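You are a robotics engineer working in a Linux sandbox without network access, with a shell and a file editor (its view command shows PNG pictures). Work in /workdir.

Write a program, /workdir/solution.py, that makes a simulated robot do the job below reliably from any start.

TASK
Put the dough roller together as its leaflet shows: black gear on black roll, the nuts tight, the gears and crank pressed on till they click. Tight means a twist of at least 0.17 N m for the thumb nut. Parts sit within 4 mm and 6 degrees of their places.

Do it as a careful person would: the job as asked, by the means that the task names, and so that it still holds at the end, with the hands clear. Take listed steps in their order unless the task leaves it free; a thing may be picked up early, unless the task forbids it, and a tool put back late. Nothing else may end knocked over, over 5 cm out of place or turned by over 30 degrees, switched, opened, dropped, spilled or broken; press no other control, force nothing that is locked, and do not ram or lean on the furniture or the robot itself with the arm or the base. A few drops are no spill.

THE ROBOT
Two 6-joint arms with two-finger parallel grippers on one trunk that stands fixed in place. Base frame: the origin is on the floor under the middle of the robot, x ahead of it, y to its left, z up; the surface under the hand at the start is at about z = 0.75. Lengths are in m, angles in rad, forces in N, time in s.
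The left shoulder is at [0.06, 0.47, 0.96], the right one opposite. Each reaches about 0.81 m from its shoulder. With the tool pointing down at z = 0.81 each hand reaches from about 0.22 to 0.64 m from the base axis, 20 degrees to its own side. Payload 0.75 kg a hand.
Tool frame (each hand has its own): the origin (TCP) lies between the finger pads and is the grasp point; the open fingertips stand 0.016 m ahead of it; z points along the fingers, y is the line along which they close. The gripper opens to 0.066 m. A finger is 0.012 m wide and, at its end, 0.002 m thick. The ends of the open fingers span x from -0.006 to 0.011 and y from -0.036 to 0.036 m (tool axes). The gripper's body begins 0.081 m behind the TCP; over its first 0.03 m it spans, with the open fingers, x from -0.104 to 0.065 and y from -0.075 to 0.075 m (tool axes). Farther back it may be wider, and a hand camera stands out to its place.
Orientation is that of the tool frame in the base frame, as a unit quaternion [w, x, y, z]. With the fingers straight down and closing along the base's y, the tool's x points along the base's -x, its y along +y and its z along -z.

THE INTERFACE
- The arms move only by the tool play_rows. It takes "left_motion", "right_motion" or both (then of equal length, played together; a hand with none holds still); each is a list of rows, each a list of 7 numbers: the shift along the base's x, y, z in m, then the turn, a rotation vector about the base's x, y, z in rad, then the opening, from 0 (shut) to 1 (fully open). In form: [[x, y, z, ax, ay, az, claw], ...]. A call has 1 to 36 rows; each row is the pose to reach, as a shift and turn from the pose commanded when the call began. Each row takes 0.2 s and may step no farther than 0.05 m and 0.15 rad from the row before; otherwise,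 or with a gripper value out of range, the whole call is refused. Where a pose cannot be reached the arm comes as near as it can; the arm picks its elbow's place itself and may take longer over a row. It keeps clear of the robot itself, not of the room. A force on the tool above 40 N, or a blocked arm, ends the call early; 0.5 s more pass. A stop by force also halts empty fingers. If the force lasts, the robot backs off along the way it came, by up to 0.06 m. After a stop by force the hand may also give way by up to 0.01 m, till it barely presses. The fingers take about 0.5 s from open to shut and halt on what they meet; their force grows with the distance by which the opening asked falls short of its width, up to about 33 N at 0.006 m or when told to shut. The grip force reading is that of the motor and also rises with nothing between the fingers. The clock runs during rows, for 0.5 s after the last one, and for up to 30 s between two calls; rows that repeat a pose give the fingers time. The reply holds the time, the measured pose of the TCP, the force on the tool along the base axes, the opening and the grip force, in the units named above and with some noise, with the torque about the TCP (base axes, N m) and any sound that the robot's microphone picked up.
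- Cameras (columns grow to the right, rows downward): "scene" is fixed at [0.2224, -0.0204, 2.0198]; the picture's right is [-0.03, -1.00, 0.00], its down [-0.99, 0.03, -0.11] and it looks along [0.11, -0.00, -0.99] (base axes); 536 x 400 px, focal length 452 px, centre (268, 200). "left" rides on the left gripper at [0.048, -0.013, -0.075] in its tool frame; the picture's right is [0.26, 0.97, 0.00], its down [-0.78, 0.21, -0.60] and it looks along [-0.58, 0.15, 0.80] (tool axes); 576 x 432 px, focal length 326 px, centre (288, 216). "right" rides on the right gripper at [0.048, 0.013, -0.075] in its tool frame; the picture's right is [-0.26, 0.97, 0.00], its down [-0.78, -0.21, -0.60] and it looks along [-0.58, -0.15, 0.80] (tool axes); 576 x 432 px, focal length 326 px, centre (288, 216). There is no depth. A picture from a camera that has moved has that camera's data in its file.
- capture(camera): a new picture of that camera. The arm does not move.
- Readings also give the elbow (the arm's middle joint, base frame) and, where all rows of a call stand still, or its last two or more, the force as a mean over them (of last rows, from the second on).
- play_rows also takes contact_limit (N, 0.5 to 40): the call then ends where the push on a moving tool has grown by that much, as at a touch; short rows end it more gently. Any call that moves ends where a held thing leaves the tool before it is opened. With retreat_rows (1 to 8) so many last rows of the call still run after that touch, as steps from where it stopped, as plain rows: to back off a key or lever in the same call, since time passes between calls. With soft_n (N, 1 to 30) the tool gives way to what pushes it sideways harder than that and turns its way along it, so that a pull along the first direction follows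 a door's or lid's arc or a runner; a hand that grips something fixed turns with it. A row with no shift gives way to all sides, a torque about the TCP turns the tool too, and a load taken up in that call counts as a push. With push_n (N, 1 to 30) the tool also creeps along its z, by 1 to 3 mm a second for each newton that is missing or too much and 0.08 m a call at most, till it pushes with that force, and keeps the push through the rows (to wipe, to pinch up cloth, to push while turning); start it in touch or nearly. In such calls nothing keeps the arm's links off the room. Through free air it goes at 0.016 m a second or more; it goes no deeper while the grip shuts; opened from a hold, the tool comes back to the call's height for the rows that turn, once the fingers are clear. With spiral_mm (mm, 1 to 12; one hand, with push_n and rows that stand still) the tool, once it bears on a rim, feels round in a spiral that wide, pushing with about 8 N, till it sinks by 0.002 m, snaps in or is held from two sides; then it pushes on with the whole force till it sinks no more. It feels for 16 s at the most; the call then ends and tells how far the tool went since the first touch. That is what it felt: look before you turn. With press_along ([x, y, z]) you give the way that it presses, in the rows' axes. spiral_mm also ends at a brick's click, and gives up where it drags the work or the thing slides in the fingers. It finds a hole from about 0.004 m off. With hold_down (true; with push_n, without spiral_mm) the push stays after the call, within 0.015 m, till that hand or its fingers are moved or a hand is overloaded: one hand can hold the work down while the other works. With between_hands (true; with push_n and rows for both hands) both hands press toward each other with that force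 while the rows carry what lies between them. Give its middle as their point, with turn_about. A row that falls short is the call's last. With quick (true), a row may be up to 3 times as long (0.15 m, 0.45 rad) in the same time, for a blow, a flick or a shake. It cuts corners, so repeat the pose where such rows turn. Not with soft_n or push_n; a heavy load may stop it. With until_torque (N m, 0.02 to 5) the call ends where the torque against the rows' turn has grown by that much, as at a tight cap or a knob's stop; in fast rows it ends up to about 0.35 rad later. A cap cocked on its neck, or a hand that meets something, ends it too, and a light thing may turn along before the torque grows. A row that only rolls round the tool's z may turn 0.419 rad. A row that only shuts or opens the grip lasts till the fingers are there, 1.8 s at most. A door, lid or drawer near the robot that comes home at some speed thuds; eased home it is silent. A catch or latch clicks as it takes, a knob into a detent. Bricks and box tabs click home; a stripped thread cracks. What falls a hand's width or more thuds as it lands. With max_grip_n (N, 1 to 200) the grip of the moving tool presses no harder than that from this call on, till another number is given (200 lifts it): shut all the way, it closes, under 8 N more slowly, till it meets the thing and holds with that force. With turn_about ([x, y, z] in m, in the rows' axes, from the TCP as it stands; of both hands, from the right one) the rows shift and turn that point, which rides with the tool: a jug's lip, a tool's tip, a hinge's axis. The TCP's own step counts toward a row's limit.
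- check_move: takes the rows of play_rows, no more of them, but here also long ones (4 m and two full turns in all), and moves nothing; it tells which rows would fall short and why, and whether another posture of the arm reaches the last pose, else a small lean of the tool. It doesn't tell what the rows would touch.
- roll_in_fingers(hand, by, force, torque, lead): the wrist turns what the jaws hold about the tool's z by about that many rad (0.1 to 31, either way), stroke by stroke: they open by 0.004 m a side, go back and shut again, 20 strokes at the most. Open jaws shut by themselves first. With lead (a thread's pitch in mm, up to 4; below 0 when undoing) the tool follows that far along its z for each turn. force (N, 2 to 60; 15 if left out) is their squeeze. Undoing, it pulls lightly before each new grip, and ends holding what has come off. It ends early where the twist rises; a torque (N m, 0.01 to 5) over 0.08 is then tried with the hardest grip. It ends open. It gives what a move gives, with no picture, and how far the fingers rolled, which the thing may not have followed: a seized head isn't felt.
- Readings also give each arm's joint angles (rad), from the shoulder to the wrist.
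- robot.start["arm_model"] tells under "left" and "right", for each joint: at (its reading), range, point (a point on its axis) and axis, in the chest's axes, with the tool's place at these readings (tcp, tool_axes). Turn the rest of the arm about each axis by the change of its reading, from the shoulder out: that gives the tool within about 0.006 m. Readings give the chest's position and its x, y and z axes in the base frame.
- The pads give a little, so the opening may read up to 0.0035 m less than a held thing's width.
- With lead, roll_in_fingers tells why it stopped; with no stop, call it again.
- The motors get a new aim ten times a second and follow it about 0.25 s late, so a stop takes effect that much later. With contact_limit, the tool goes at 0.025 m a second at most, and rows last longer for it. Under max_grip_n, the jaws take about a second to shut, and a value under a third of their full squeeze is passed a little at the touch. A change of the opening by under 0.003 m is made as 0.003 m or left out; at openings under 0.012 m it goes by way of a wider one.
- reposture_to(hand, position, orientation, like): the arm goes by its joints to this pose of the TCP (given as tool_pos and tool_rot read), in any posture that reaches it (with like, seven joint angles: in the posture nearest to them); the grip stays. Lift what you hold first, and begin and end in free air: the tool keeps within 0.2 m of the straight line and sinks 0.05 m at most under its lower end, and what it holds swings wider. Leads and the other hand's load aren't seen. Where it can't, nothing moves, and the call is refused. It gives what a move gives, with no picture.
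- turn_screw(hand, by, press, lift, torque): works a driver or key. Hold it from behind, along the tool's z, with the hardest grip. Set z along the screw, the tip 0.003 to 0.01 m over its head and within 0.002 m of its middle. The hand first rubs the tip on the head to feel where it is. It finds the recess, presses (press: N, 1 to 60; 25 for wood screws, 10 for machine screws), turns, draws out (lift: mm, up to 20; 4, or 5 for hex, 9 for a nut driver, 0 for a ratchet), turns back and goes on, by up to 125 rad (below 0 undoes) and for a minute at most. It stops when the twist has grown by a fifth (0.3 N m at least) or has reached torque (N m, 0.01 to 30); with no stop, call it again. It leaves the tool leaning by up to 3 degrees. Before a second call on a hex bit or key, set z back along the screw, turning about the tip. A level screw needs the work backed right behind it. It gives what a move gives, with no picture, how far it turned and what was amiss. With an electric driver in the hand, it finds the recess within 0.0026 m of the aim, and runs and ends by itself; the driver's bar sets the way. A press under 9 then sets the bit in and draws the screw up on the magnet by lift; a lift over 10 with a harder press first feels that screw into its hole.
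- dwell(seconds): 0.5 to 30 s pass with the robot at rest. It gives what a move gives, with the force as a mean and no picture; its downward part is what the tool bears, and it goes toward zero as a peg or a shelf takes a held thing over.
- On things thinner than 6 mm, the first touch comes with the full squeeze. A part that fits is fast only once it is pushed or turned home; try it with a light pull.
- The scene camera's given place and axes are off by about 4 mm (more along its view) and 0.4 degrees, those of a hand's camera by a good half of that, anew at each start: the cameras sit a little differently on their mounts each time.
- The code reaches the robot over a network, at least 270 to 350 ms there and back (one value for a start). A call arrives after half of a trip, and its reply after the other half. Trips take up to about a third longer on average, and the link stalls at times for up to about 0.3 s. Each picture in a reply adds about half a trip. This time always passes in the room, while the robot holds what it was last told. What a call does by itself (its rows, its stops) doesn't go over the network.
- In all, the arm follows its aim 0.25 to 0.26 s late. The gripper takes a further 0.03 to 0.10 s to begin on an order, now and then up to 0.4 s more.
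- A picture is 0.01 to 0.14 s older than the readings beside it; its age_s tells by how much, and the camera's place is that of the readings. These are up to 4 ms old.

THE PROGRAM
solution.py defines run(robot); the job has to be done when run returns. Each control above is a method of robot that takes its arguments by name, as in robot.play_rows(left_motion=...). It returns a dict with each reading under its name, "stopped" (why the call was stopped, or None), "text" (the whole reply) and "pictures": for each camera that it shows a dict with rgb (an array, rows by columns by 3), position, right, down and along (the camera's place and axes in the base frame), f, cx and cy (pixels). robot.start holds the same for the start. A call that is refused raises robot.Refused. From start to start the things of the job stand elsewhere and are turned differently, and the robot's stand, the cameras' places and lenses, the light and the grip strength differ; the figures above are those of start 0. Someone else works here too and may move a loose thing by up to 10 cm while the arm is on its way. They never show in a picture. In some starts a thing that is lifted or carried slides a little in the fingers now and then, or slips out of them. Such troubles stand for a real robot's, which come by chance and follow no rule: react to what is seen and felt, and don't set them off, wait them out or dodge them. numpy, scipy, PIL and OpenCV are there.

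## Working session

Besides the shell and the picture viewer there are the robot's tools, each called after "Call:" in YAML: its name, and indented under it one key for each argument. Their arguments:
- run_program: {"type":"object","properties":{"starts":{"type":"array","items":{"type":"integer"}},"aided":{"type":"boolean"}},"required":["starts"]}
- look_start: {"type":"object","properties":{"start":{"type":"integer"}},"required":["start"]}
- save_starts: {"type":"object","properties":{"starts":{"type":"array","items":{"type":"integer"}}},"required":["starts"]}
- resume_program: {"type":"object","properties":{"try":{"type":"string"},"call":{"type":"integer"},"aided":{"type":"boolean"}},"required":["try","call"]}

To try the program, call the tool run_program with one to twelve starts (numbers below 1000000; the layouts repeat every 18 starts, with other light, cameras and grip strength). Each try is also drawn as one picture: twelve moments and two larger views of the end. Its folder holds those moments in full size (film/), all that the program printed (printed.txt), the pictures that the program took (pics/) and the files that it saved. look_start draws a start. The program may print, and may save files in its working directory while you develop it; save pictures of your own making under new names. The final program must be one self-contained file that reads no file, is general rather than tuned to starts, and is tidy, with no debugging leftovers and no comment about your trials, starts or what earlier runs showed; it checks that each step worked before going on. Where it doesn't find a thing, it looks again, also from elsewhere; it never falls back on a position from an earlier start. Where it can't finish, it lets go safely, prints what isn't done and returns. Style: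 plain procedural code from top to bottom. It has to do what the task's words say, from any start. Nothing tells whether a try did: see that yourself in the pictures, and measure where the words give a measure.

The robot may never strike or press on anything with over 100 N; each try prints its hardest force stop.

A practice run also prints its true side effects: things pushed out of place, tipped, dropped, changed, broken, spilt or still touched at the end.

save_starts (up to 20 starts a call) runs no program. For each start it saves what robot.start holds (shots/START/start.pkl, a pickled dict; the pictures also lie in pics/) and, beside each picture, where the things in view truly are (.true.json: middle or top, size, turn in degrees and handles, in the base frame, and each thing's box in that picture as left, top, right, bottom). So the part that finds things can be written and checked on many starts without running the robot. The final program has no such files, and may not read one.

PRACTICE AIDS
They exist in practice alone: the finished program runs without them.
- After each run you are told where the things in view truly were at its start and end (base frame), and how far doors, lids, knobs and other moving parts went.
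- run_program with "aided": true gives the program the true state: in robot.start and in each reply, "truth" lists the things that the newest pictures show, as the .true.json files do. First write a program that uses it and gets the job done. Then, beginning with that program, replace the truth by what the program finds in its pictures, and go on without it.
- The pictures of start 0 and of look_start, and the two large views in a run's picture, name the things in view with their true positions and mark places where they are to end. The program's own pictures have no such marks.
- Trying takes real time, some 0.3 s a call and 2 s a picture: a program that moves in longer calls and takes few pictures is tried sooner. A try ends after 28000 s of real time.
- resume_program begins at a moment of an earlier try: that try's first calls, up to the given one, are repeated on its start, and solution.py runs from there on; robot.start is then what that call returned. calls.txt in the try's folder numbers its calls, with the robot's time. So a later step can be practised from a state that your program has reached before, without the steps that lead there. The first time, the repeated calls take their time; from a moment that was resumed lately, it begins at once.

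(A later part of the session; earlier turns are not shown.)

```bash
cd /workdir && ls src && wc -l src/* && diff -r bak/src_v2 src; grep -n "define('block'" -A6 src/20_parts.py; grep -n "STANDS" -r src
```

```text
10_geom.py
20_parts.py
30_kinematics.py
40_vision.py
45_calibration.py
50_finding.py
55_clearance.py
60_moving.py
65_survey.py
70_grasps.py
72_planning.py
75_handling.py
77_pushing.py
80_fitting.py
85_frame.py
90_job.py
   182 src/10_geom.py
    96 src/20_parts.py
   117 src/30_kinematics.py
   335 src/40_vision.py
    79 src/45_calibration.py
   266 src/50_finding.py
   133 src/55_clearance.py
   256 src/60_moving.py
   187 src/65_survey.py
    90 src/70_grasps.py
   170 src/72_planning.py
   242 src/75_handling.py
   159 src/77_pushing.py
   360 src/80_fitting.py
   171 src/85_frame.py
   236 src/90_job.py
  3079 total
diff -r bak/src_v2/60_moving.py src/60_moving.py
197a198,215
> def edge_out(arm, width):
>     """Takes the hand straight out of a narrow place to where it has room to open so wide. The fingers stay as they are."""
>     cloud, claw, exits = obstacles(), arm['claw'], []
>     least = np.clip(clearance(arm, arm['q'], arm['width'], cloud)[0] - 0.001, 0.001 if arm['held'] else -1, 0.004)
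>     for direction in unit(RNG.normal(size=(80, 3)) + 0.7 * EZ):
>         try:
>             qs = straight(arm, shifted(tool_of(arm), RNG.uniform(0.03, 0.14) * direction), 0.006)
>         except Setback:
>             continue
>         gap = clearance(arm, qs, arm['width'], cloud).min()
>         if gap > least and np.abs(qs[:, 4]).min() > 0.2:
>             exits.append((clearance(arm, qs[-1], width, cloud)[0] + min(gap, 0.01), qs))
>     if exits:
>         arm['claw'] = min(claw, arm['width'] / OPEN)
>         follow(arm, max(exits, key=lambda way: way[0])[1], hold=1)
>         arm['claw'] = claw
> 
> 
200a219
>     width = max(arm['width'], arm['claw'] * OPEN)
202c221,224
<         corners = route(arm, goal, max(arm['width'], arm['claw'] * OPEN))
---
>         corners = route(arm, goal, width)
>         if corners is None and clearance(arm, arm['q'], width, obstacles())[0] < 0.024:
>             edge_out(arm, width)
>             corners = route(arm, goal, width)
diff -r bak/src_v2/80_fitting.py src/80_fitting.py
282c282,283
<     """Runs a nut down its stud with strokes of the wrist, the last ones slowly, and tightens it."""
---
>     """Runs a nut down its stud with strokes of the wrist, the last ones slowly, and tightens it.
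>     The first stroke is a full one too, so that the thread has caught before the fingers open."""
290a292,293
>         if nut['turned'] == 0 and arm['q'][5] * arm['side'] > 1 - WRIST_END:
>             spin(arm, 0.5 - WRIST_END - arm['q'][5] * arm['side'], 0.3)
42:    define('block', [box(-11.5, 11.5, -29.6, 29.6, 0, 13)] + lugs + mirrored([box(8.6, 11.5, 29.6, 35, 0, 26)], 0, 1),
43-           'yellow', 1.5, rests=(EZ, EX, -EZ), tilts=(13, 26), twofold=True)
44-
45-    for name, colour, end in (('drive roll', 'steel', 137.5), ('idler roll', 'black', 109.5)):
46-        define(name, [rod(0, 15, -56, 56), rod(0, 5, -81.7, end - 1.3), rod(0, 7.3, 84.5, 87), rod(0, 5, end - 1.3, end, end_radius=3.7),
47-                      rod(0, 5, -81.7, -83, end_radius=3.7)], [colour] + ['steel'] * 4, 2.5, tilts=(8,), yaw_step=4, round_about=EX)
48-
src/90_job.py:28:    return name in TOPPLES and np.max(ups @ np.transpose(STANDS[name])) < 0.7
src/72_planning.py:8:STANDS = {'drive roll': (), 'idler roll': (), 'white gear': (EX, -EX, EZ), 'black gear': (EX, -EX, EZ), 'block': (EZ, EX, EY), 'nut': (EZ, EX),
src/72_planning.py:89:    for up in STANDS.get(shape['name'], shape['rests']) if ups is None else ups:
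```

```bash
cd /workdir && cat src/90_job.py; cat /tmp/c.py; cat dev/t25.py
```

```text
# ---------------------------------------------------------------- the job

def easiest_part(steps):
    """The part to fetch next for one of these seats; one that was left half in comes first."""
    name = steps[0]['name']
    for step in steps:
        if step['thing']:
            return step['thing']
    if not any(thing['state'] == 'loose' for thing in things_named(name)):
        take_stock(look_round(), 0.3)
    things = [thing for thing in things_named(name) if thing['state'] == 'loose']
    if not things:
        raise Setback(f'no {name} is to be seen')
    return things[0] if len(things) == 1 else min(things, key=lambda thing: min(plan(thing, steps)['cost'], 30) + thing.get('setbacks', 0))


def lying_on(points, margin, *ignored):
    """The loose parts that come within a margin of some points."""
    tree = cKDTree(points)
    return [thing for thing in loose_things() if not thing.get('started') and all(thing is not other for other in ignored)
            and tree.query(apply(thing['T'], cloud_of(thing['shape']))[:, :points.shape[1]])[0].min() < margin]


def is_overturned(thing):
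    name, ups = thing['shape']['name'], twins_of(thing['shape'])[:, :3, :3] @ thing['T'][2, :3]
    return name in TOPPLES and np.max(ups @ np.transpose(STANDS[name])) < 0.7


def make_room(thing, steps):
    """Moves aside a loose part that keeps the hand from this one or from its seat; failing that, rights this one or slides it on."""
    spots, moved = [middle_of(thing)] + [(frame_pose() @ step['T'])[:3, 3] for step in steps], thing.setdefault('moved for it', [])
    others = [other for other in loose_things() if other is not thing and moved.count(id(other)) < 2]
    others = sorted(others, key=lambda other: norm(spots - middle_of(other)).min())[:4]
    if plan(thing, steps, others)['cost'] == np.inf:
        return put_aside(thing, apply(frame_pose(), FOOTPRINT), TOPPLES[thing['shape']['name']]) if is_overturned(thing) else push_free(thing)
    for ignored in [[other] for other in others] + [others[:count] for count in range(2, len(others) + 1)]:
        way = plan(thing, steps, ignored)
        if way['cost'] < np.inf:
            moved.append(id(ignored[-1]))
            spots = np.array(spots + [middle_of(ignored[-1]), apply(way['end']['T'], thing['shape']['middle'])])
            disc = np.vstack([circle(radius) for radius in (0.01, 0.035, 0.06)])
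            return put_aside(ignored[-1], (spots[:, None] + np.c_[disc, np.zeros(len(disc))]).reshape(-1, 3))


def is_threaded(thing, step):
    """Whether a nut, a gear or the crank is on this seat's stud or shaft."""
    offset = (inv(frame_pose()) @ thing['T'] - step['T'])[:3, 3]
    return norm(np.cross(offset, step['way'])) < 0.004 and -0.004 < -offset @ step['way'] < step['entry'] - 0.003


def review(arm, step, home):
    """Looks how a part sits that was let go at its seat; home tells whether it was felt to get there.
    The step may be done, the part may be left on its way in, which marks it as started, or it lies loose."""
    thing, name = step['thing'], step['name']
    offset = None if name in PRESSED and home else check_seat(arm, thing, step)
    if offset is None and name in FASTENED and home:
        offset, thing['T'] = np.zeros(6), frame_pose() @ step['T']
    if offset is None:
        thing['started'] = False
    elif (home or name in PRESSED and thing['mounted twice']) and is_seated(step, offset):
        step['done'], thing['state'], thing['started'] = True, 'fixed', False
    elif name in FASTENED:
        thing['started'] = is_threaded(thing, step)
    else:
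        thing['started'] = name in ('tray', 'cover') and norm(offset[:3]) < 0.015


def mount(arm, hold, step):
    """Puts the held part into its seat, lets go and checks it."""
    thing, name, started = arm['held'], step['name'], arm['held'].get('started')
    if started:
        place = aligned(thing['shape'], step['T'], inv(frame_pose()) @ thing['T'])
    else:
        place = inv(frame_pose()) @ hold['T']
        come_before(arm, hold, place, step)
    thing['way'] = frame_pose()[:3, :3] @ step['way'] * (step['entry'] + 0.015)
    home = drive_home(arm, *start_in(arm, place, step, started), name)
    step['thing'], thing['started'], thing['mounted twice'] = thing, name in FASTENED, started
    let_go(arm, thing['grasp']['opening'])
    if name == 'crank':
        call('dwell', seconds=25)
    review(arm, step, home)


def work_on(steps):
    """One carry toward filling one of some seats for the same kind of part."""
    thing = easiest_part(steps)
    for other in lying_on(apply(frame_pose() @ steps[0]['T'], cloud_of(thing['shape'])), 0.003, thing, *things_named(steps[0]['name']))[:1]:
        return put_aside(other, apply(frame_pose(), FOOTPRINT))
    if thing.get('started'):
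        steps = [step for step in steps if step['thing'] is thing]
        if thing.pop('setbacks', 0):
            return review(nearer_arm(middle_of(thing)), steps[0], False)
    else:
        inspect(thing)
        if steps[0]['name'] in PRESSED and is_threaded(thing, steps[0]):
            steps[0]['thing'] = thing
            thing.update(started=True, way=-frame_pose()[:3, 0] * (steps[0]['entry'] + 0.015))
    way = plan(thing, steps)
    note('PLAN', steps[0]['name'], round(float(way['cost']), 1), *(way['cost'] < np.inf and (way['start']['arm']['hand'], way['start']['grasp']['point'] * 1000, way['start']['tool'][:3, 2], way['end']['tool'][:3, 2], way['step'] and way['step']['T'][:2, 3] * 1000) or ()))  #dev
    if way['cost'] == np.inf and thing.get('started'):
        raise Setback(f"no way to take hold of the {steps[0]['name']} again")
    if way['cost'] == np.inf:
        return make_room(thing, steps)
    thing['setbacks'] = thing.get('setbacks', 0) + 1
    if thing['setbacks'] % 3 == 0 and 'way' not in thing and thing['shape']['round_about'] is None:
        return push_free(thing)
    arm, step = way['start']['arm'], way['step']
    pick(thing, way['start'])
    thing['setbacks'] = 0
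    for other in steps:
        other['thing'] = thing if thing.get('started') else None
    if not step:
        way['start']['grasp']['cost'] += 0.2
        return set_down(arm, way['end'])
    keep(cam='state', state=state(), call=NOW['calls'], tag='picked')  #dev
    try:
        mount(arm, way['end'], step)
    except Setback:
        if arm['held']:
            thing['grasp']['cost'] += 0.5
            thing['tolls'] = thing.get('tolls', 0) + 1.5 * (np.array(HANDS) == arm['hand'])[:, None]
        raise
    note('STEP', step['name'], 'done' if step['done'] else 'NOT DONE')  #dev
    keep(cam='state', state=state(), call=NOW['calls'], tag=step['name'])  #dev


def withdraw(arm):
    """Takes a hand out of a tight spot: a held part back along its way in, an empty hand back along its fingers."""
    thing = arm['held']
    if thing and not thing.get('started'):
        way, qs = way_out(thing), [arm['q']]
        for distance in np.arange(0.005, norm(way) + 0.04, 0.005):
            try:
                qs.append(nearest_posture(arm, shifted(tool_of(arm), -unit(way) * distance), qs[-1]))
            except Setback:
                break
        tight = np.flatnonzero(clearance(arm, qs, arm['width'], obstacles()) < 0.008)
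        if len(tight) and len(qs) > 1:
            follow(arm, qs[1:tight[-1] + 3])
    elif thing or arm['claw'] == 0 or clearance(arm, arm['q'], arm['width'], obstacles())[0] < 0.004:
        let_go(arm, max(arm['width'] + 0.008, 0.02))


def recover():
    """After a setback: frees both hands and, if need be, finds the frame again."""
    for thing in things_named('tray', 'cover'):
        thing['started'] = False
    for arm in ARMS.values():
        for remedy in (check_grip, withdraw, lambda arm: arm['held'] and put_down(arm)):
            try:
                remedy(arm)
            except TROUBLES:
                note('RECOVERY SETBACK', trouble())  #dev
                continue
    if LINK['knocked'] and not any(arm['held'] for arm in ARMS.values()):
        LINK['knocked'] = False
        check_places()
    if things_named('frame')[0].get('lost'):
        find_frame_again()
        things_named('frame')[0]['lost'] = False


def keep_trying(task, finished, attempts):
    """Repeats a task till it is finished, putting things right after each setback. Gives up if the same one keeps coming."""
    troubled, setbacks = False, []
    for _ in range(attempts):
        try:
            if troubled or LINK['knocked']:
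                recover()
            if finished() or setbacks and setbacks[-8:] == setbacks[-1:] * 8:
                break
            troubled = any(arm['held'] for arm in ARMS.values())
            if not troubled:
                task()
                setbacks = []
        except TROUBLES as setback:
            note('SETBACK', trouble())  #dev
            print(f'Setback: {setback}.')
            troubled, setbacks = True, setbacks + [str(setback)]
    return finished()


def assemble():
    for name in dict.fromkeys(step['name'] for step in STEPS):
        steps = [step for step in STEPS if step['name'] == name]
        if not keep_trying(lambda: work_on([step for step in steps if not step['done']]), lambda: all(step['done'] for step in steps), 18 + 6 * len(steps)):
            return


def first_views():
    """The pictures of the survey, which is made anew if the frame or a board is not found."""
    for _ in range(3):
        try:
            return survey()
        except TROUBLES:
            THINGS.clear()
    raise Setback('the frame and the boards are not to be seen')


def teetering():
    """The tall parts that stand at a board's rim, from where a jolt of the board would throw them."""
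    ring = np.c_[circle(0.016, sides=8), np.zeros(8)]
    return [thing for thing in loose_things() if middle_of(thing)[2] > TABLE_Z + 0.05 and np.ptp(floor_under(middle_of(thing) + ring)) > 0]


def get_ready():
    views = first_views()
    if take_stock(views, 0.45):
        take_stock(views + look_round(), 0.3)
    keep(cam='state', state=state(), call=NOW['calls'], tag='surveyed')  #dev
    keep_trying(lambda: put_aside(teetering()[0], room_for_dragging(corridor_to(working_place()))), lambda: not teetering(), 3)
    keep_trying(bring_frame_near, lambda: norm(working_place()[:3, 3] - frame_pose()[:3, 3]) < 0.009, 12)
    keep(cam='state', state=state(), call=NOW['calls'], tag='ready')  #dev


def clear_hands():
    for _ in range(2):
        recover()
    for arm in ARMS.values():
        park(arm)


def run(robot):
    LINK['robot'] = robot
    set_up_arms(robot.start)
    try:
        get_ready()
        assemble()
        clear_hands()
    except TROUBLES as trouble:
        print(f'Stopped: {trouble}.')
    missing = [step['name'] for step in STEPS if not step['done']]
    print('Not done: ' + ', '.join(missing) if missing else 'The dough roller is put together.')
move_frame(flat(0.399,0.008,-91));sh=KINDS['block'];ims=[]
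for cs in ((567,569,571),(580,582,584),(613,615,617)):
    V=[vw(c) for c in cs];f=examine(V,sh,np.array([0.521,-0.068,0.785]),0.008+0.3*sh['radius'],THINGS)
    print(f['quality'],apply(f['T'],sh['middle'])*1000,f['T'][2,:3],f['edges'],f['counts'],[colour_fit(v,sh,T,THINGS) for v,T in zip(f['views'],f['seen'])])
    ims+=[show(v,[(sh,T)],2,(150,150)) for v,T in zip(f['views'],f['seen'])]
ims+=[ims[0]*0]*(-len(ims)%5)
cv2.imwrite('/tmp/v.png',np.vstack([np.hstack(ims[k:k+5]) for k in range(0,len(ims),5)])[...,::-1])
exec(open('dev/lib.py').read())
import json
from pc import pics
RUN,S=int(sys.argv[1]),int(sys.argv[2])
def pic(p):
    j=json.load(open(p[:-3]+'json'));return dict(j,rgb=cv2.imread(p)[...,::-1])
set_up_arms(pickle.load(open(f'shots/{S}/start.pkl','rb')));NOM={h:dict(a,calibration=a['calibration']*0,mount=a['mount'].copy()) for h,a in ARMS.items()}
PP=pics(RUN,S);P={c:p for c,t,p in PP}
def vw(c,w=0.066):
    p=pic(P[c]);h=P[c].split('_')[-1][:-4]
    for a in ARMS.values(): a['q']=parking_posture(a)
    if h!='scene':
        qs=postures(NOM[h],camera_as_given(p)@inv(NOM[h]['mount']))[0];qs=qs[np.isfinite(qs).all(1)];ARMS[h]['q']=qs[np.abs(qs[:,3]).argmin()];ARMS[h]['width']=w
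    return make_view(h,p)
Q=[c for c,t,p in PP]
def look(c): return vw(Q.pop(0))
def reposture(*a): pass
def park(a): pass
def visit(arm,qs): return [look(0) for q in qs]
import os
cache=f'/tmp/sv_{S}.pkl'
if os.path.exists(cache):
    s=pickle.load(open(cache,'rb'));enter_state(dict(state=s))
else:
    survey()
    pickle.dump(dict(arms={h:{k:v for k,v in a.items() if k not in('held','sample view')} for h,a in ARMS.items()},scene=SCENE_CALIBRATION.copy(),table=dict(TABLE),casts=dict(CASTS),things=[dict({k:v for k,v in t.items() if k!='shape'},name=t['shape']['name']) for t in THINGS],held={h:[False]*len(THINGS) for h in ARMS}),open(cache,'wb'))
print(frame_pose()[:3,3],TABLE)
exec(open(sys.argv[3]).read())
```

```bash
cd /workdir && time python3 dev/t25.py 46 720003 /tmp/c.py; cat src/50_finding.py; cat src/20_parts.py
```

```text
[0.53 0.04 0.75] {'near': np.float64(0.2990000000000001), 'right': np.float64(-0.6379999999999999), 'depth': 0.8, 'length': 1.2}
0.16993576521684323 [507.35 -64.08 765.04] [ 0.11 -0.1   0.99] [0.23 0.39 0.2 ] [443 355 317] [[np.float32(0.29292506), np.float32(0.15065423)], [np.float32(0.39423317), np.float32(0.08863107)], [np.float32(0.25486612), np.float32(0.07558106)]]
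0.20204851767560525 [542.3  -78.93 780.04] [ 0.01 -0.42 -0.91] [0.2 0.5 0.2] [267 226 166] [[np.float32(0.32354265), np.float32(0.33543554)], [np.float32(0.62866986), np.float32(0.31244227)], [np.float32(0.4694059), np.float32(0.104624465)]]
0.19554813038064367 [514.89 -90.65 769.05] [ 0.04  0.01 -1.  ] [0.44 0.32 0.26] [280 229 279] [[np.float32(0.45466083), np.float32(0.310043)], [np.float32(0.068532944), np.float32(0.11050484)], [np.float32(0.20283619), np.float32(0.24876313)]]


# ---------------------------------------------------------------- finding things on the table

SURE = 0.6
CELL = 0.003
MAP = np.stack(np.meshgrid(np.arange(0.2, 1.0, CELL), np.arange(-0.8, 0.65, CELL), [0.765], indexing='ij'), -1)[:, :, 0].astype(np.float32)


def things_named(*names):
    return [thing for thing in THINGS if thing['shape']['name'] in names]


def loose_things():
    return [thing for thing in THINGS if thing['state'] == 'loose']


def all_but(thing):
    return [other for other in THINGS if other is not thing]


def middle_of(thing):
    return apply(thing['T'], thing['shape']['middle'])


def lying_at(point, yaw):
    return poses(np.r_[point[:2], TABLE_Z], turns(2, yaw))


def floor_under(points, inset=0.0):
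    """The height of the table, a board or the frame's base under each point. With an inset, the boards' rims don't count."""
    height = np.full(np.shape(points)[:-1], TABLE_Z)
    for thing in things_named('rack board', 'gear board', 'frame'):
        corner = thing['shape']['solids'][0].max((0, 1))
        height[np.all(np.abs(apply(inv(thing['T']), points)[..., :2]) < corner[:2] - inset, -1)] = TABLE_Z + corner[2]
    return height


def heights_of(points):
    """How high the points of a lying thing are over what it lies on. One that seems to cut into a board's rim lies beside it."""
    heights = points[:, 2] - floor_under(points)
    return np.where(heights < -0.003, points[:, 2] - floor_under(points, 0.004), heights)


def upright_turn(up):
    """The turn that brings this direction of a shape upward."""
    axis = np.cross(up, EZ)
    return turn(unit(axis + 1e-9 * EX) * np.arctan2(norm(axis), up @ EZ))


def resting_turns(shape):
    """All the ways in which a loose thing may be turned."""
    ups = []
    for rest in shape['rests']:
        for tilt in np.radians((0,) + shape['tilts']):
            for a in np.linspace(0, 2 * np.pi, 1 if tilt == 0 else 8, endpoint=False):
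                up = upright_turn(rest).T @ (np.sin(tilt) * np.cos(a), np.sin(tilt) * np.sin(a), np.cos(tilt))
                axis = shape['round_about']
                gaps = [norm(up - u) if axis is None else abs(np.arccos(up @ axis * 0.9999) - np.arccos(u @ axis * 0.9999)) for u in ups]
                gaps += [norm(up * (-1, -1, 1) - u) for u in ups if shape['twofold']]
                if min(gaps, default=1) > 0.7 * np.radians(shape['tilts'][0]):
                    ups.append(up)
    yaws = turns(2, np.radians(np.arange(0, 360, shape['yaw_step'])))
    return np.concatenate([yaws @ upright_turn(up) for up in ups])


def resting_poses(shape, turned, eye, spot, floor):
    """The shape turned in these ways, resting on the floor, with its middle on the line from the eye to the spot."""
    heights = floor - ((shape['corners'] - shape['middle']) @ turned[:, 2].T).min(0)
    middles = eye + (spot - eye) * ((heights - eye[2]) / (spot[2] - eye[2]))[:, None]
    return poses(middles - turned @ shape['middle'], turned)


def lies_flat(shape, T):
    along = None if shape['round_about'] is None else T[2, :3] @ shape['round_about']
    return np.max(shape['rests'] @ T[2, :3]) > 0.99999 or (along is not None and abs(along) < 0.002)


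def settled(shape, T):
    """The pose put right by what is known of lying things: they touch what they lie on, and mostly lie flat."""
    rest = shape['rests'][np.argmax(shape['rests'] @ T[2, :3])]
    if shape['round_about'] is not None and abs(T[2, :3] @ shape['round_about']) < 0.7:
        rest = unit(T[2, :3] * (1 - shape['round_about']))
    points = np.vstack([shape['corners'], shape['edge']])
    if rest @ T[2, :3] > np.cos(0.09) and np.ptp(apply(T, points)[:, 2] - heights_of(apply(T, points))) < 0.001:
        T = nudged(T, np.r_[0, 0, 0, np.cross(T[:3, :3] @ rest, EZ)], apply(T, shape['middle']))
    height = heights_of(apply(T, points)).min()
    return shifted(T, -height * EZ) if -0.005 < height < 0.003 else T


def unexplained(view, colour, known):
    """Where the picture shows this colour (for steel: sharp edges) outside the things already known."""
    image, free = view['image'], without_leaflet(view)['free']
    if colour in ('steel', 'white'):
        slope = np.hypot(cv2.Sobel(image, cv2.CV_32F, 1, 0), cv2.Sobel(image, cv2.CV_32F, 0, 1)).mean(2) / 8
        share = cv2.dilate(edge_strength(slope / 2), np.ones((3, 3))) * cv2.dilate(colour_share(view, image, 'steel'), np.ones((3, 3)))
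    else:
        share = colour_share(view, image, colour)
    for thing in known:
        for k, solid in enumerate(thing['shape']['solids']):
            corners = apply(thing['T'], solid)
            if thing['shape']['tint'] != 'wood':
                paint_over(view, free, corners.reshape(-1, 3), 3)
            elif colour in ('steel', 'white'):
                for side in range(4):
                    paint_over(view, free, (corners if k else corners[:, [side - 1, side]]).reshape(-1, 3), 3)
    return share, free


def clues(views, shape, count, known, margin):
    """The spots on the table that look most like this kind of thing."""
    total, weight = 0, 0.02
    for view in views:
        share, free = unexplained(view, shape['tint'], known)
        uv, depth = project(view, MAP)
        rays = view['T'][:3, 3] - MAP
        sharpness = (pixels(free, uv) > 200) * (depth > 0.02) * np.minimum(MM * view['f'] / norm(rays), 1) * unit(rays)[..., 2] ** 4
        total, weight = total + sharpness * pixels(share, uv), weight + sharpness
    in_reach = np.min([norm(MAP - arm['shoulder']) for arm in ARMS.values()], 0) < 0.9
    evidence = (total / weight * on_table(MAP, margin) * in_reach).astype(np.float32)
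    evidence = cv2.GaussianBlur(evidence, (0, 0), min(0.45 * shape['radius'], 0.05) / CELL)
    spots = []
    for _ in range(count):
        peak = np.unravel_index(evidence.argmax(), evidence.shape)
        if evidence[peak] > 0.04:
            spots.append(MAP[peak].astype(float))
            evidence[norm(MAP - MAP[peak]) < 0.9 * shape['radius'] + 0.005] = 0
    return spots


def on_table(points, margin):
    x, y = points[..., 0] - TABLE['near'], points[..., 1] - TABLE['right']
    return (x > margin) & (x < TABLE['depth'] - margin) & (y > margin) & (y < TABLE['length'] - margin)


def best_views(views, spot, radius, count):
    """The views that show a spot best, each from another side than the ones before it."""
    around = spot + radius * np.c_[circle(0.8, sides=8), np.full(8, 0.2)]
    rays = [view['T'][:3, 3] - spot for view in views]
    merits = np.array([unblocked(view, around, things_named('frame', 'leaflet', 'cover')).mean() ** 2 * view['f'] / norm(ray) * unit(ray)[2]
                       for view, ray in zip(views, rays)])
    chosen = []
    while len(chosen) < count and merits.max(initial=0) > 20:
        k = merits.argmax()
        chosen.append(views[k])
        merits *= np.clip(norm(unit(rays) - unit(rays[k])) / 0.4, 0.3, 1)
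        merits[k] = 0
    return chosen


def judge(views, shape, found, others):
    """Adds to a fit how well edges and colour bear it out."""
    shares = found['counts'] / max(found['counts'].sum(), 1)
    inside, beside = shares @ [colour_fit(view, shape, seen, others) for view, seen in zip(views, found['seen'])]
    colour = 0.4 + 0.6 * inside - 0.1 * beside if shape['tint'] == 'steel' else inside - 0.5 * beside
    found['quality'] = (shares @ found['edges']) * (0.5 + 0.5 * colour) * min(1, found['counts'].sum() / 30)
    return found


def quality_of(found):
    return found['quality']


def rack_places(name):
    """Where on the boards this kind of thing is kept."""
    places = {'drive roll': [('rack board', (-26.3, -125.6, 29), 0)], 'idler roll': [('rack board', (-26.3, -63.6, 29), 0)],
              'white gear': [('gear board', (69, -5, 25), 0)], 'black gear': [('gear board', (129, -5, 25), 0)]}
    slots = [('rack board', (0, y, 8), yaw) for y in (35.2, 120.2) for yaw in (0, np.pi)] * (name in ('guard', 'chute'))
    return [things_named(board)[0]['T'] @ pose(np.array(place) * MM, turn(yaw * EZ)) for board, place, yaw in places.get(name, slots)]


def without_leaflet(view):
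    """A copy of a view with the leaflet blanked out, as its drawings look much like parts."""
    free = view['free'].copy()
    for thing in things_named('leaflet'):
        corners = thing['shape']['corners']
        paint_over(view, free, apply(thing['T'], corners + 0.01 * np.sign(corners - thing['shape']['middle'])), 2)
    return dict(view, free=free)


def examine(views, shape, spot, reach, others, likely=()):
    """The pose near a spot in which this kind of thing fits the views best. Of poses that fit alike, the one that explains more
    edges is taken, or the one that is turned like a likely pose. Over the frame a thing may lie high up."""
    views = best_views([without_leaflet(view) for view in views], spot, shape['radius'], 4)
    if not views:
        return dict(quality=0)
    if 'turned' not in shape:
        shape['turned'] = resting_turns(shape)
        shape['flat'] = shape['turned'][(shape['turned'][:, 2] @ shape['rests'].T).max(1) > 0.9999]
    floor, likely = floor_under(spot[None])[0], list(likely) + rack_places(shape['name'])
    floors = np.unique(floor_under(spot + np.c_[circle(shape['radius'], sides=8), np.zeros(8)]))
    lifts = [0] + [0.055] * int(floor > BOARD_Z + 0.001)
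    guesses = [T for T in likely if norm((apply(T, shape['middle']) - spot)[:2]) < 0.05]
    for view, count in zip(views, (4, 3)):
        eye = view['T'][:3, 3]
        for turned, level, wanted in [(shape['turned'], floor + lift, count) for lift in lifts] + [(shape['flat'], level, 1) for level in floors]:
            for _, T in scan(view, shape, resting_poses(shape, turned, eye, spot, level), reach, wanted):
                guesses.append(resting_poses(shape, T[None, :3, :3], eye, apply(T, shape['middle']), level)[0])

    def refined(T, views, reaches):
        found = judge(views, shape, fit(views, shape, T, belief([0.01] * 3 + [0.25] * 3), reaches, others, 1.5), others)
        corners = apply(found['T'], shape['corners'])
        height = heights_of(corners).min()
        skin = apply(found['T'], shape['skin'][::5])
        shared = [np.mean(depth_outside(other['shape'], apply(inv(other['T']), skin)) < 0.001) for other in others
                  if 'board' not in other['shape']['name'] and other['shape']['name'] != 'frame' and norm(middle_of(other) - spot) < 0.1]
        found['quality'] *= np.interp(height, (-0.012, -0.005, 0.012 + 2 * lifts[-1], 0.04 + 2 * lifts[-1]), (0.87, 1, 1, 0.7))
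        found['quality'] *= np.interp(corners[:, 2].min() - TABLE_Z, (-0.012, -0.005), (0.7, 1))
        found['quality'] *= np.interp(max(shared, default=0), (0.15, 0.4), (1, 0.4))
        found['quality'] *= np.interp(room_gap(corners + 0.05 * EZ).min(), (-0.03, -0.018), (0.4, 1))
        found['quality'] *= np.interp(max(in_sight(view, skin).mean() for view in views), (0.3, 0.7), (0.5, 1))
        familiar = sum(norm(difference(aligned(shape, found['T'], T), T)[3:]) < 0.5 for T in likely)
        return dict(found, merit=found['quality'] * np.sqrt(found['counts'].sum()) * (1 + 0.04 * familiar))
    fits = []
    for found in sorted([refined(T, views[:3], (9, 6, 4, 3)) for T in guesses], key=lambda found: -found['merit']):
        fits += [found] * all(mismatch(shape, found['T'], other['T']) > 0.002 for other in fits)
    return dict(max([refined(found['T'], views, (5, 4, 3, 2)) for found in fits[:3]], key=lambda found: found['merit']), views=views)


def find(views, name, wanted=1, others=THINGS, among=False):
    """The best places for so many things of a kind: beside the other things or, if asked, also among those of another colour."""
    shape, fits = KINDS[name], []
    known = [other for other in others if not among or other['shape']['tint'] in (shape['tint'], 'wood')]
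    racked = [apply(T, shape['middle']) for T in rack_places(name)[::2]]
    for spot in racked + clues(views, shape, wanted + 4, known, 0.022 if shape['tint'] == 'steel' else 0.006):
        if sum(found['quality'] > SURE for found in fits) >= wanted:
            break
        reach = 0.008 + 0.4 * shape['radius']
        found = examine(views, shape, spot, reach, others)
        if 0.25 < found['quality'] < SURE:
            found = max(found, examine(views, shape, apply(found['T'], shape['middle']), reach, others), key=quality_of)
        twins = [f for f in fits if found['quality'] > 0 and norm(apply(f['T'], shape['middle']) - apply(found['T'], shape['middle'])) < 0.015]
        if found['quality'] > max([f['quality'] for f in twins], default=0):
            fits = [f for f in fits if all(f is not twin for twin in twins)] + [found]
    return sorted(fits, key=quality_of, reverse=True)[:wanted]


def find_table(views):
    """The table's near edge and its right end, where the wall is: the lines across which the pictures change most."""
    def line_score(points, across):
        total, count = 0, 1
        for view in views:
            a, b = (pixels(view['image'], project(view, points + s * across)[0]).astype(np.float32) for s in (-1, 1))
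            seen = in_sight(view, points - across) & in_sight(view, points + across) & (norm(points - view['T'][:3, 3]) < (0.7 if view['arm'] else 3))
            total, count = total + np.sum(seen * edge_strength(norm(a - b) / 5), 1), count + seen.sum(1)
        return total / (count + 20)
    xs, ys = np.arange(0.2, 0.42, MM), np.arange(-0.8, -0.55, MM)
    near = line_score(np.stack(np.broadcast_arrays(xs[:, None], np.linspace(-0.58, 0.4, 100), TABLE_Z), -1), 0.002 * EX)
    TABLE['near'] = xs[cv2.blur(near, (1, 3)).argmax()]
    ends = np.stack(np.broadcast_arrays(TABLE['near'] + np.linspace(0.02, 0.7, 70), ys[:, None], TABLE_Z), -1)
    right = line_score(ends, 0.002 * EY) + line_score(ends + TABLE['length'] * EY, 0.002 * EY)
    TABLE['right'] = ys[cv2.blur(right, (1, 3)).argmax()]


def find_landmark(scene, name, spot, reach, yaws):
    """Finds a big thing that stands flat on the table, near a spot of the scene picture."""
    shape = KINDS[name]
    guesses = lying_at(spot, np.radians(np.arange(-90 - yaws, -89 + yaws, shape['yaw_step'])))
    fits = []
    for _, T in scan(scene, shape, guesses, reach, 3):
        T = resting_poses(shape, T[None, :3, :3], scene['T'][:3, 3], apply(T, shape['middle']), TABLE_Z)[0]
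        T = lying_at(T[:3, 3], np.arctan2(T[1, 0], T[0, 0]))
        fits.append(judge([scene], shape, fit([scene], shape, T, belief(LYING_FLAT), (7, 5, 3, 2), doubt=3), ()))
    found = max(fits, key=quality_of)
    THINGS.append(dict(shape=shape, T=found['T'], state='fixed', quality=found['quality']))
    return THINGS[-1]


# ---------------------------------------------------------------- what the things look like
# All parts are drawn in the frame's axes: x along the rolls toward the gears, y toward the idler roll, z up.

TABLE_Z = 0.75
BOARD_Z = 0.758
KINDS = {}
TABLE = dict(near=0.2, right=-0.56, depth=0.8, length=1.2)


def define(name, solids, colours, spacing, holes=(), rests=(EZ,), tilts=(), yaw_step=10, round_about=None, twofold=False):
    """rests: which way is up when the thing lies still; tilts: by how many degrees it may lean from there."""
    KINDS[name] = dict(make_shape(solids, spacing, holes, colours), name=name, rests=unit(rests), tilts=tilts,
                       yaw_step=yaw_step, round_about=round_about, twofold=twofold, probes={},
                       tint=colours if isinstance(colours, str) else colours[0])


def define_frame():
    teal = [box(-125, 125, -75, 75, 0.5, 11.5), box(116.2, 119.3, -30, 30, 12, 18),
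            prism(0, [(-35, 12), (35, 12), (35, 19), (32.4, 26), (-32.4, 26), (-35, 19)], 86.7, 111)]
    teal += mirrored([box(62.2, 78, -55, 55, 12, 66), box(49, 52.6, -50, 50, 12, 16)], 0)
    teal += mirrored([box(-40, 40, 63.4, 67, 12, 15), box(-108, -78, 34, 39, 12, 24)], 1)
    teal += mirrored([prism(0, [(30.2, 66), (55, 66), (55, 92), (31.9, 92), (30.2, 90.3)], 62.2, 78),
                      box(56, 62.2, 40.2, 52.1, 56.4, 86), box(49.3, 56, 43.7, 48.5, 56.4, 60.5),
                      prism(0, [(40.2, 56.4), (43.7, 56.4), (43.7, 85), (41.7, 88), (40.2, 88)], 49.3, 56),
                      prism(0, [(52.1, 56.4), (48.5, 56.4), (48.5, 85), (50.6, 88), (52.1, 88)], 49.3, 56)], 0, 1)
    studs = mirrored([rod(2, 3, 92, 113.7, (70.1, 44.1), sides=12)], 0, 1)
    define('frame', teal + studs, ['teal'] * len(teal) + ['steel'] * 4, 3.5, yaw_step=4)


def define_parts():
    def ring(inset):
        return np.array([(1, -1), (1, 1), (-1, 1), (-1, -1)]) * (47 - inset, 62 - inset)
    walls = [prism(2, np.vstack([ring(3.8)[[k - 1, k]], ring(4.6)[[k, k - 1]]]), 1, 17, np.vstack([ring(0.8)[[k - 1, k]], ring(1.6)[[k, k - 1]]]))
             for k in range(4)]
    rims = mirrored([rod(0, 1, -45, 45, (61, 17), sides=12)], 1) + mirrored([rod(1, 1, -60, 60, (46, 17), sides=12)], 0)
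    define('tray', [prism(2, ring(3.8), 0, 1)] + walls + rims, 'steel', 3, tilts=(8, 16), yaw_step=6, twofold=True)

    lugs = [prism(0, [(-10.1, 13), (10.1, 13), (10.1, 24.7), (8.8, 26), (-8.8, 26), (-10.1, 24.7)], -11.5, 11.5)]
    lugs += mirrored([prism(0, [(21, 13), (29.6, 13), (29.6, 26), (22.3, 26), (21, 24.7)], -11.5, 11.5)], 1)
    define('block', [box(-11.5, 11.5, -29.6, 29.6, 0, 13)] + lugs + mirrored([box(8.6, 11.5, 29.6, 35, 0, 26)], 0, 1),
           'yellow', 1.5, rests=(EZ, EX, -EZ), tilts=(13, 26), twofold=True)

    for name, colour, end in (('drive roll', 'steel', 137.5), ('idler roll', 'black', 109.5)):
        define(name, [rod(0, 15, -56, 56), rod(0, 5, -81.7, end - 1.3), rod(0, 7.3, 84.5, 87), rod(0, 5, end - 1.3, end, end_radius=3.7),
                      rod(0, 5, -81.7, -83, end_radius=3.7)], [colour] + ['steel'] * 4, 2.5, tilts=(8,), yaw_step=4, round_about=EX)

    define('bar', [box(-8, 8, -55, 55, 0, 8), box(-6, 6, -20, 20, 8, 20)], 'teal', 1.5, rests=(EZ, EX, -EZ), tilts=(10, 20),
           holes=[(2, 3.5, z, (0, y), facing) for y in (-44.1, 44.1) for z, facing in ((0, -1), (8, 1))], yaw_step=7.5, twofold=True)

    define('nut', [rod(2, 11.9, 5, 17, sides=8), rod(2, 8, 0, 5)], 'black', 1, holes=[(2, 3.3, 17, (0, 0), 1), (2, 3.3, 0, (0, 0), -1)],
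           rests=(EZ, EX, -EZ, (5, 0, 4.2)), tilts=(20,), yaw_step=15, round_about=EZ)

    for colour, radius in (('white', 17.45), ('black', 17.2)):
        define(colour + ' gear', [rod(0, radius, 0, 12), rod(0, radius - 6.95, 12, 24.2)], colour, 1.2, rests=(EZ, EX, -EX), tilts=(20,),
               holes=[(0, 5.2, 24.2, (0, 0), 1), (0, 5.2, 0, (0, 0), -1)], round_about=EX)

    cover = [box(-15.7, 15.7, -39, 39, 94, 96.5), box(-9, 11, -5.7, 5.7, 96.5, 113), box(13.2, 15.7, -36.5, -23.3, 0, 94),
             box(13.2, 15.7, -8.2, 36.5, 0, 94), box(13.2, 15.7, -23.3, -8.2, 79.5, 94)]
    define('cover', cover + mirrored([box(-15.7, 15.7, 36.5, 39, 0, 94)], 1), 'red', 2.5, rests=(EZ, EX, -EX, EY, -EY), tilts=(12,))

    define('crank', [rod(0, 9.6, 10.5, 54, (0, -52)), rod(0, 9.9, 0, 20.5), box(5, 9.5, -7, 7, -58, 0)], ['black', 'steel', 'steel'], 1.5,
           holes=[(0, 5.2, 20.5, (0, 0), 1), (0, 5.2, 0, (0, 0), -1)], rests=(EY, -EY, (48, 0, 5)), tilts=(12, 24))

    plate = [box(-55, 55, -1.9, 1.9, 0, 28.6)]
    define('guard', plate + [box(-50, 50, -1.9, 1.9, 28.6, 52), box(-50, 50, -1.9, 26, 52, 56)], 'yellow', 2.5,
           rests=((0, -52, 24), EY, -EZ, EZ), tilts=(12, 24))

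    slope = [(-25.2, 42.7), (31.3, 72.2)]
    rails = mirrored([prism(0, slope + [(31.3, 86.4), (-25.2, 56.9)], 50.2, 52.7)], 0)
    define('chute', plate + [box(-50, 50, -1.8, 1.8, 28.6, 56.5), prism(0, slope + [(31.3, 75.2), (-25.2, 45.7)], -50.2, 50.2)] + rails,
           'steel', 2.5, rests=((0, -72.2, 29.5), (0, 42.7, 23.4), (0, 29.5, -56.5), EZ), tilts=(12, 24))


def define_surroundings():
    racks = [box(x - 9, x + 9, y0, y1, 8, 31.6) for x in (-46.3, 45.7) for y0, y1 in ((10.7, 32.7), (37.7, 117.7), (122.7, 145.2))]
    racks += [box(x - 5.1, x + 5.1, y0, y1, 8, top) for x in (-97.2, 44.5) for y0, y1, top in
              ((-144.3, -131.5, 33.6), (-131.5, -119.7, 23.5), (-119.7, -69.5, 33.6), (-69.5, -57.7, 23.5), (-57.7, -44.9, 33.6))]
    define('rack board', [box(-118.6, 118.6, -159, 159, 0, 8)] + racks, 'wood', 4, yaw_step=2)
    cradles = [box(x, x + 12, y, y + 4, 8, 20) for x in (69, 129) for y in (-27, 13)]
    define('gear board', [box(-169.2, 169.2, -164.1, 164.1, 0, 8)] + cradles, 'wood', 5, yaw_step=2)
    define('leaflet', [prism(0, [(0, 0), (175, 0), (151, 264.5)], -211.7, 211.7)], 'white', 8, yaw_step=2)


def define_fingers():
    def section(x0, x1, y0, y1):
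        return [(x0, y0), (x1, y0), (x1, y1), (x0, y1)]
    tip, waist, root = section(-1.7, 8.1, 0, 1.64), section(-20.9, 16.9, 5.4, 24.3), section(-32, 28, 6, 30)
    define('finger', [prism(2, waist, -30, 16.6, tip), prism(2, root, -58, -30, waist)], 'black', 1.5)


define_frame()
define_parts()
define_surroundings()
define_fingers()
real	0m9.968s
user	0m15.150s
sys	0m0.243s
```

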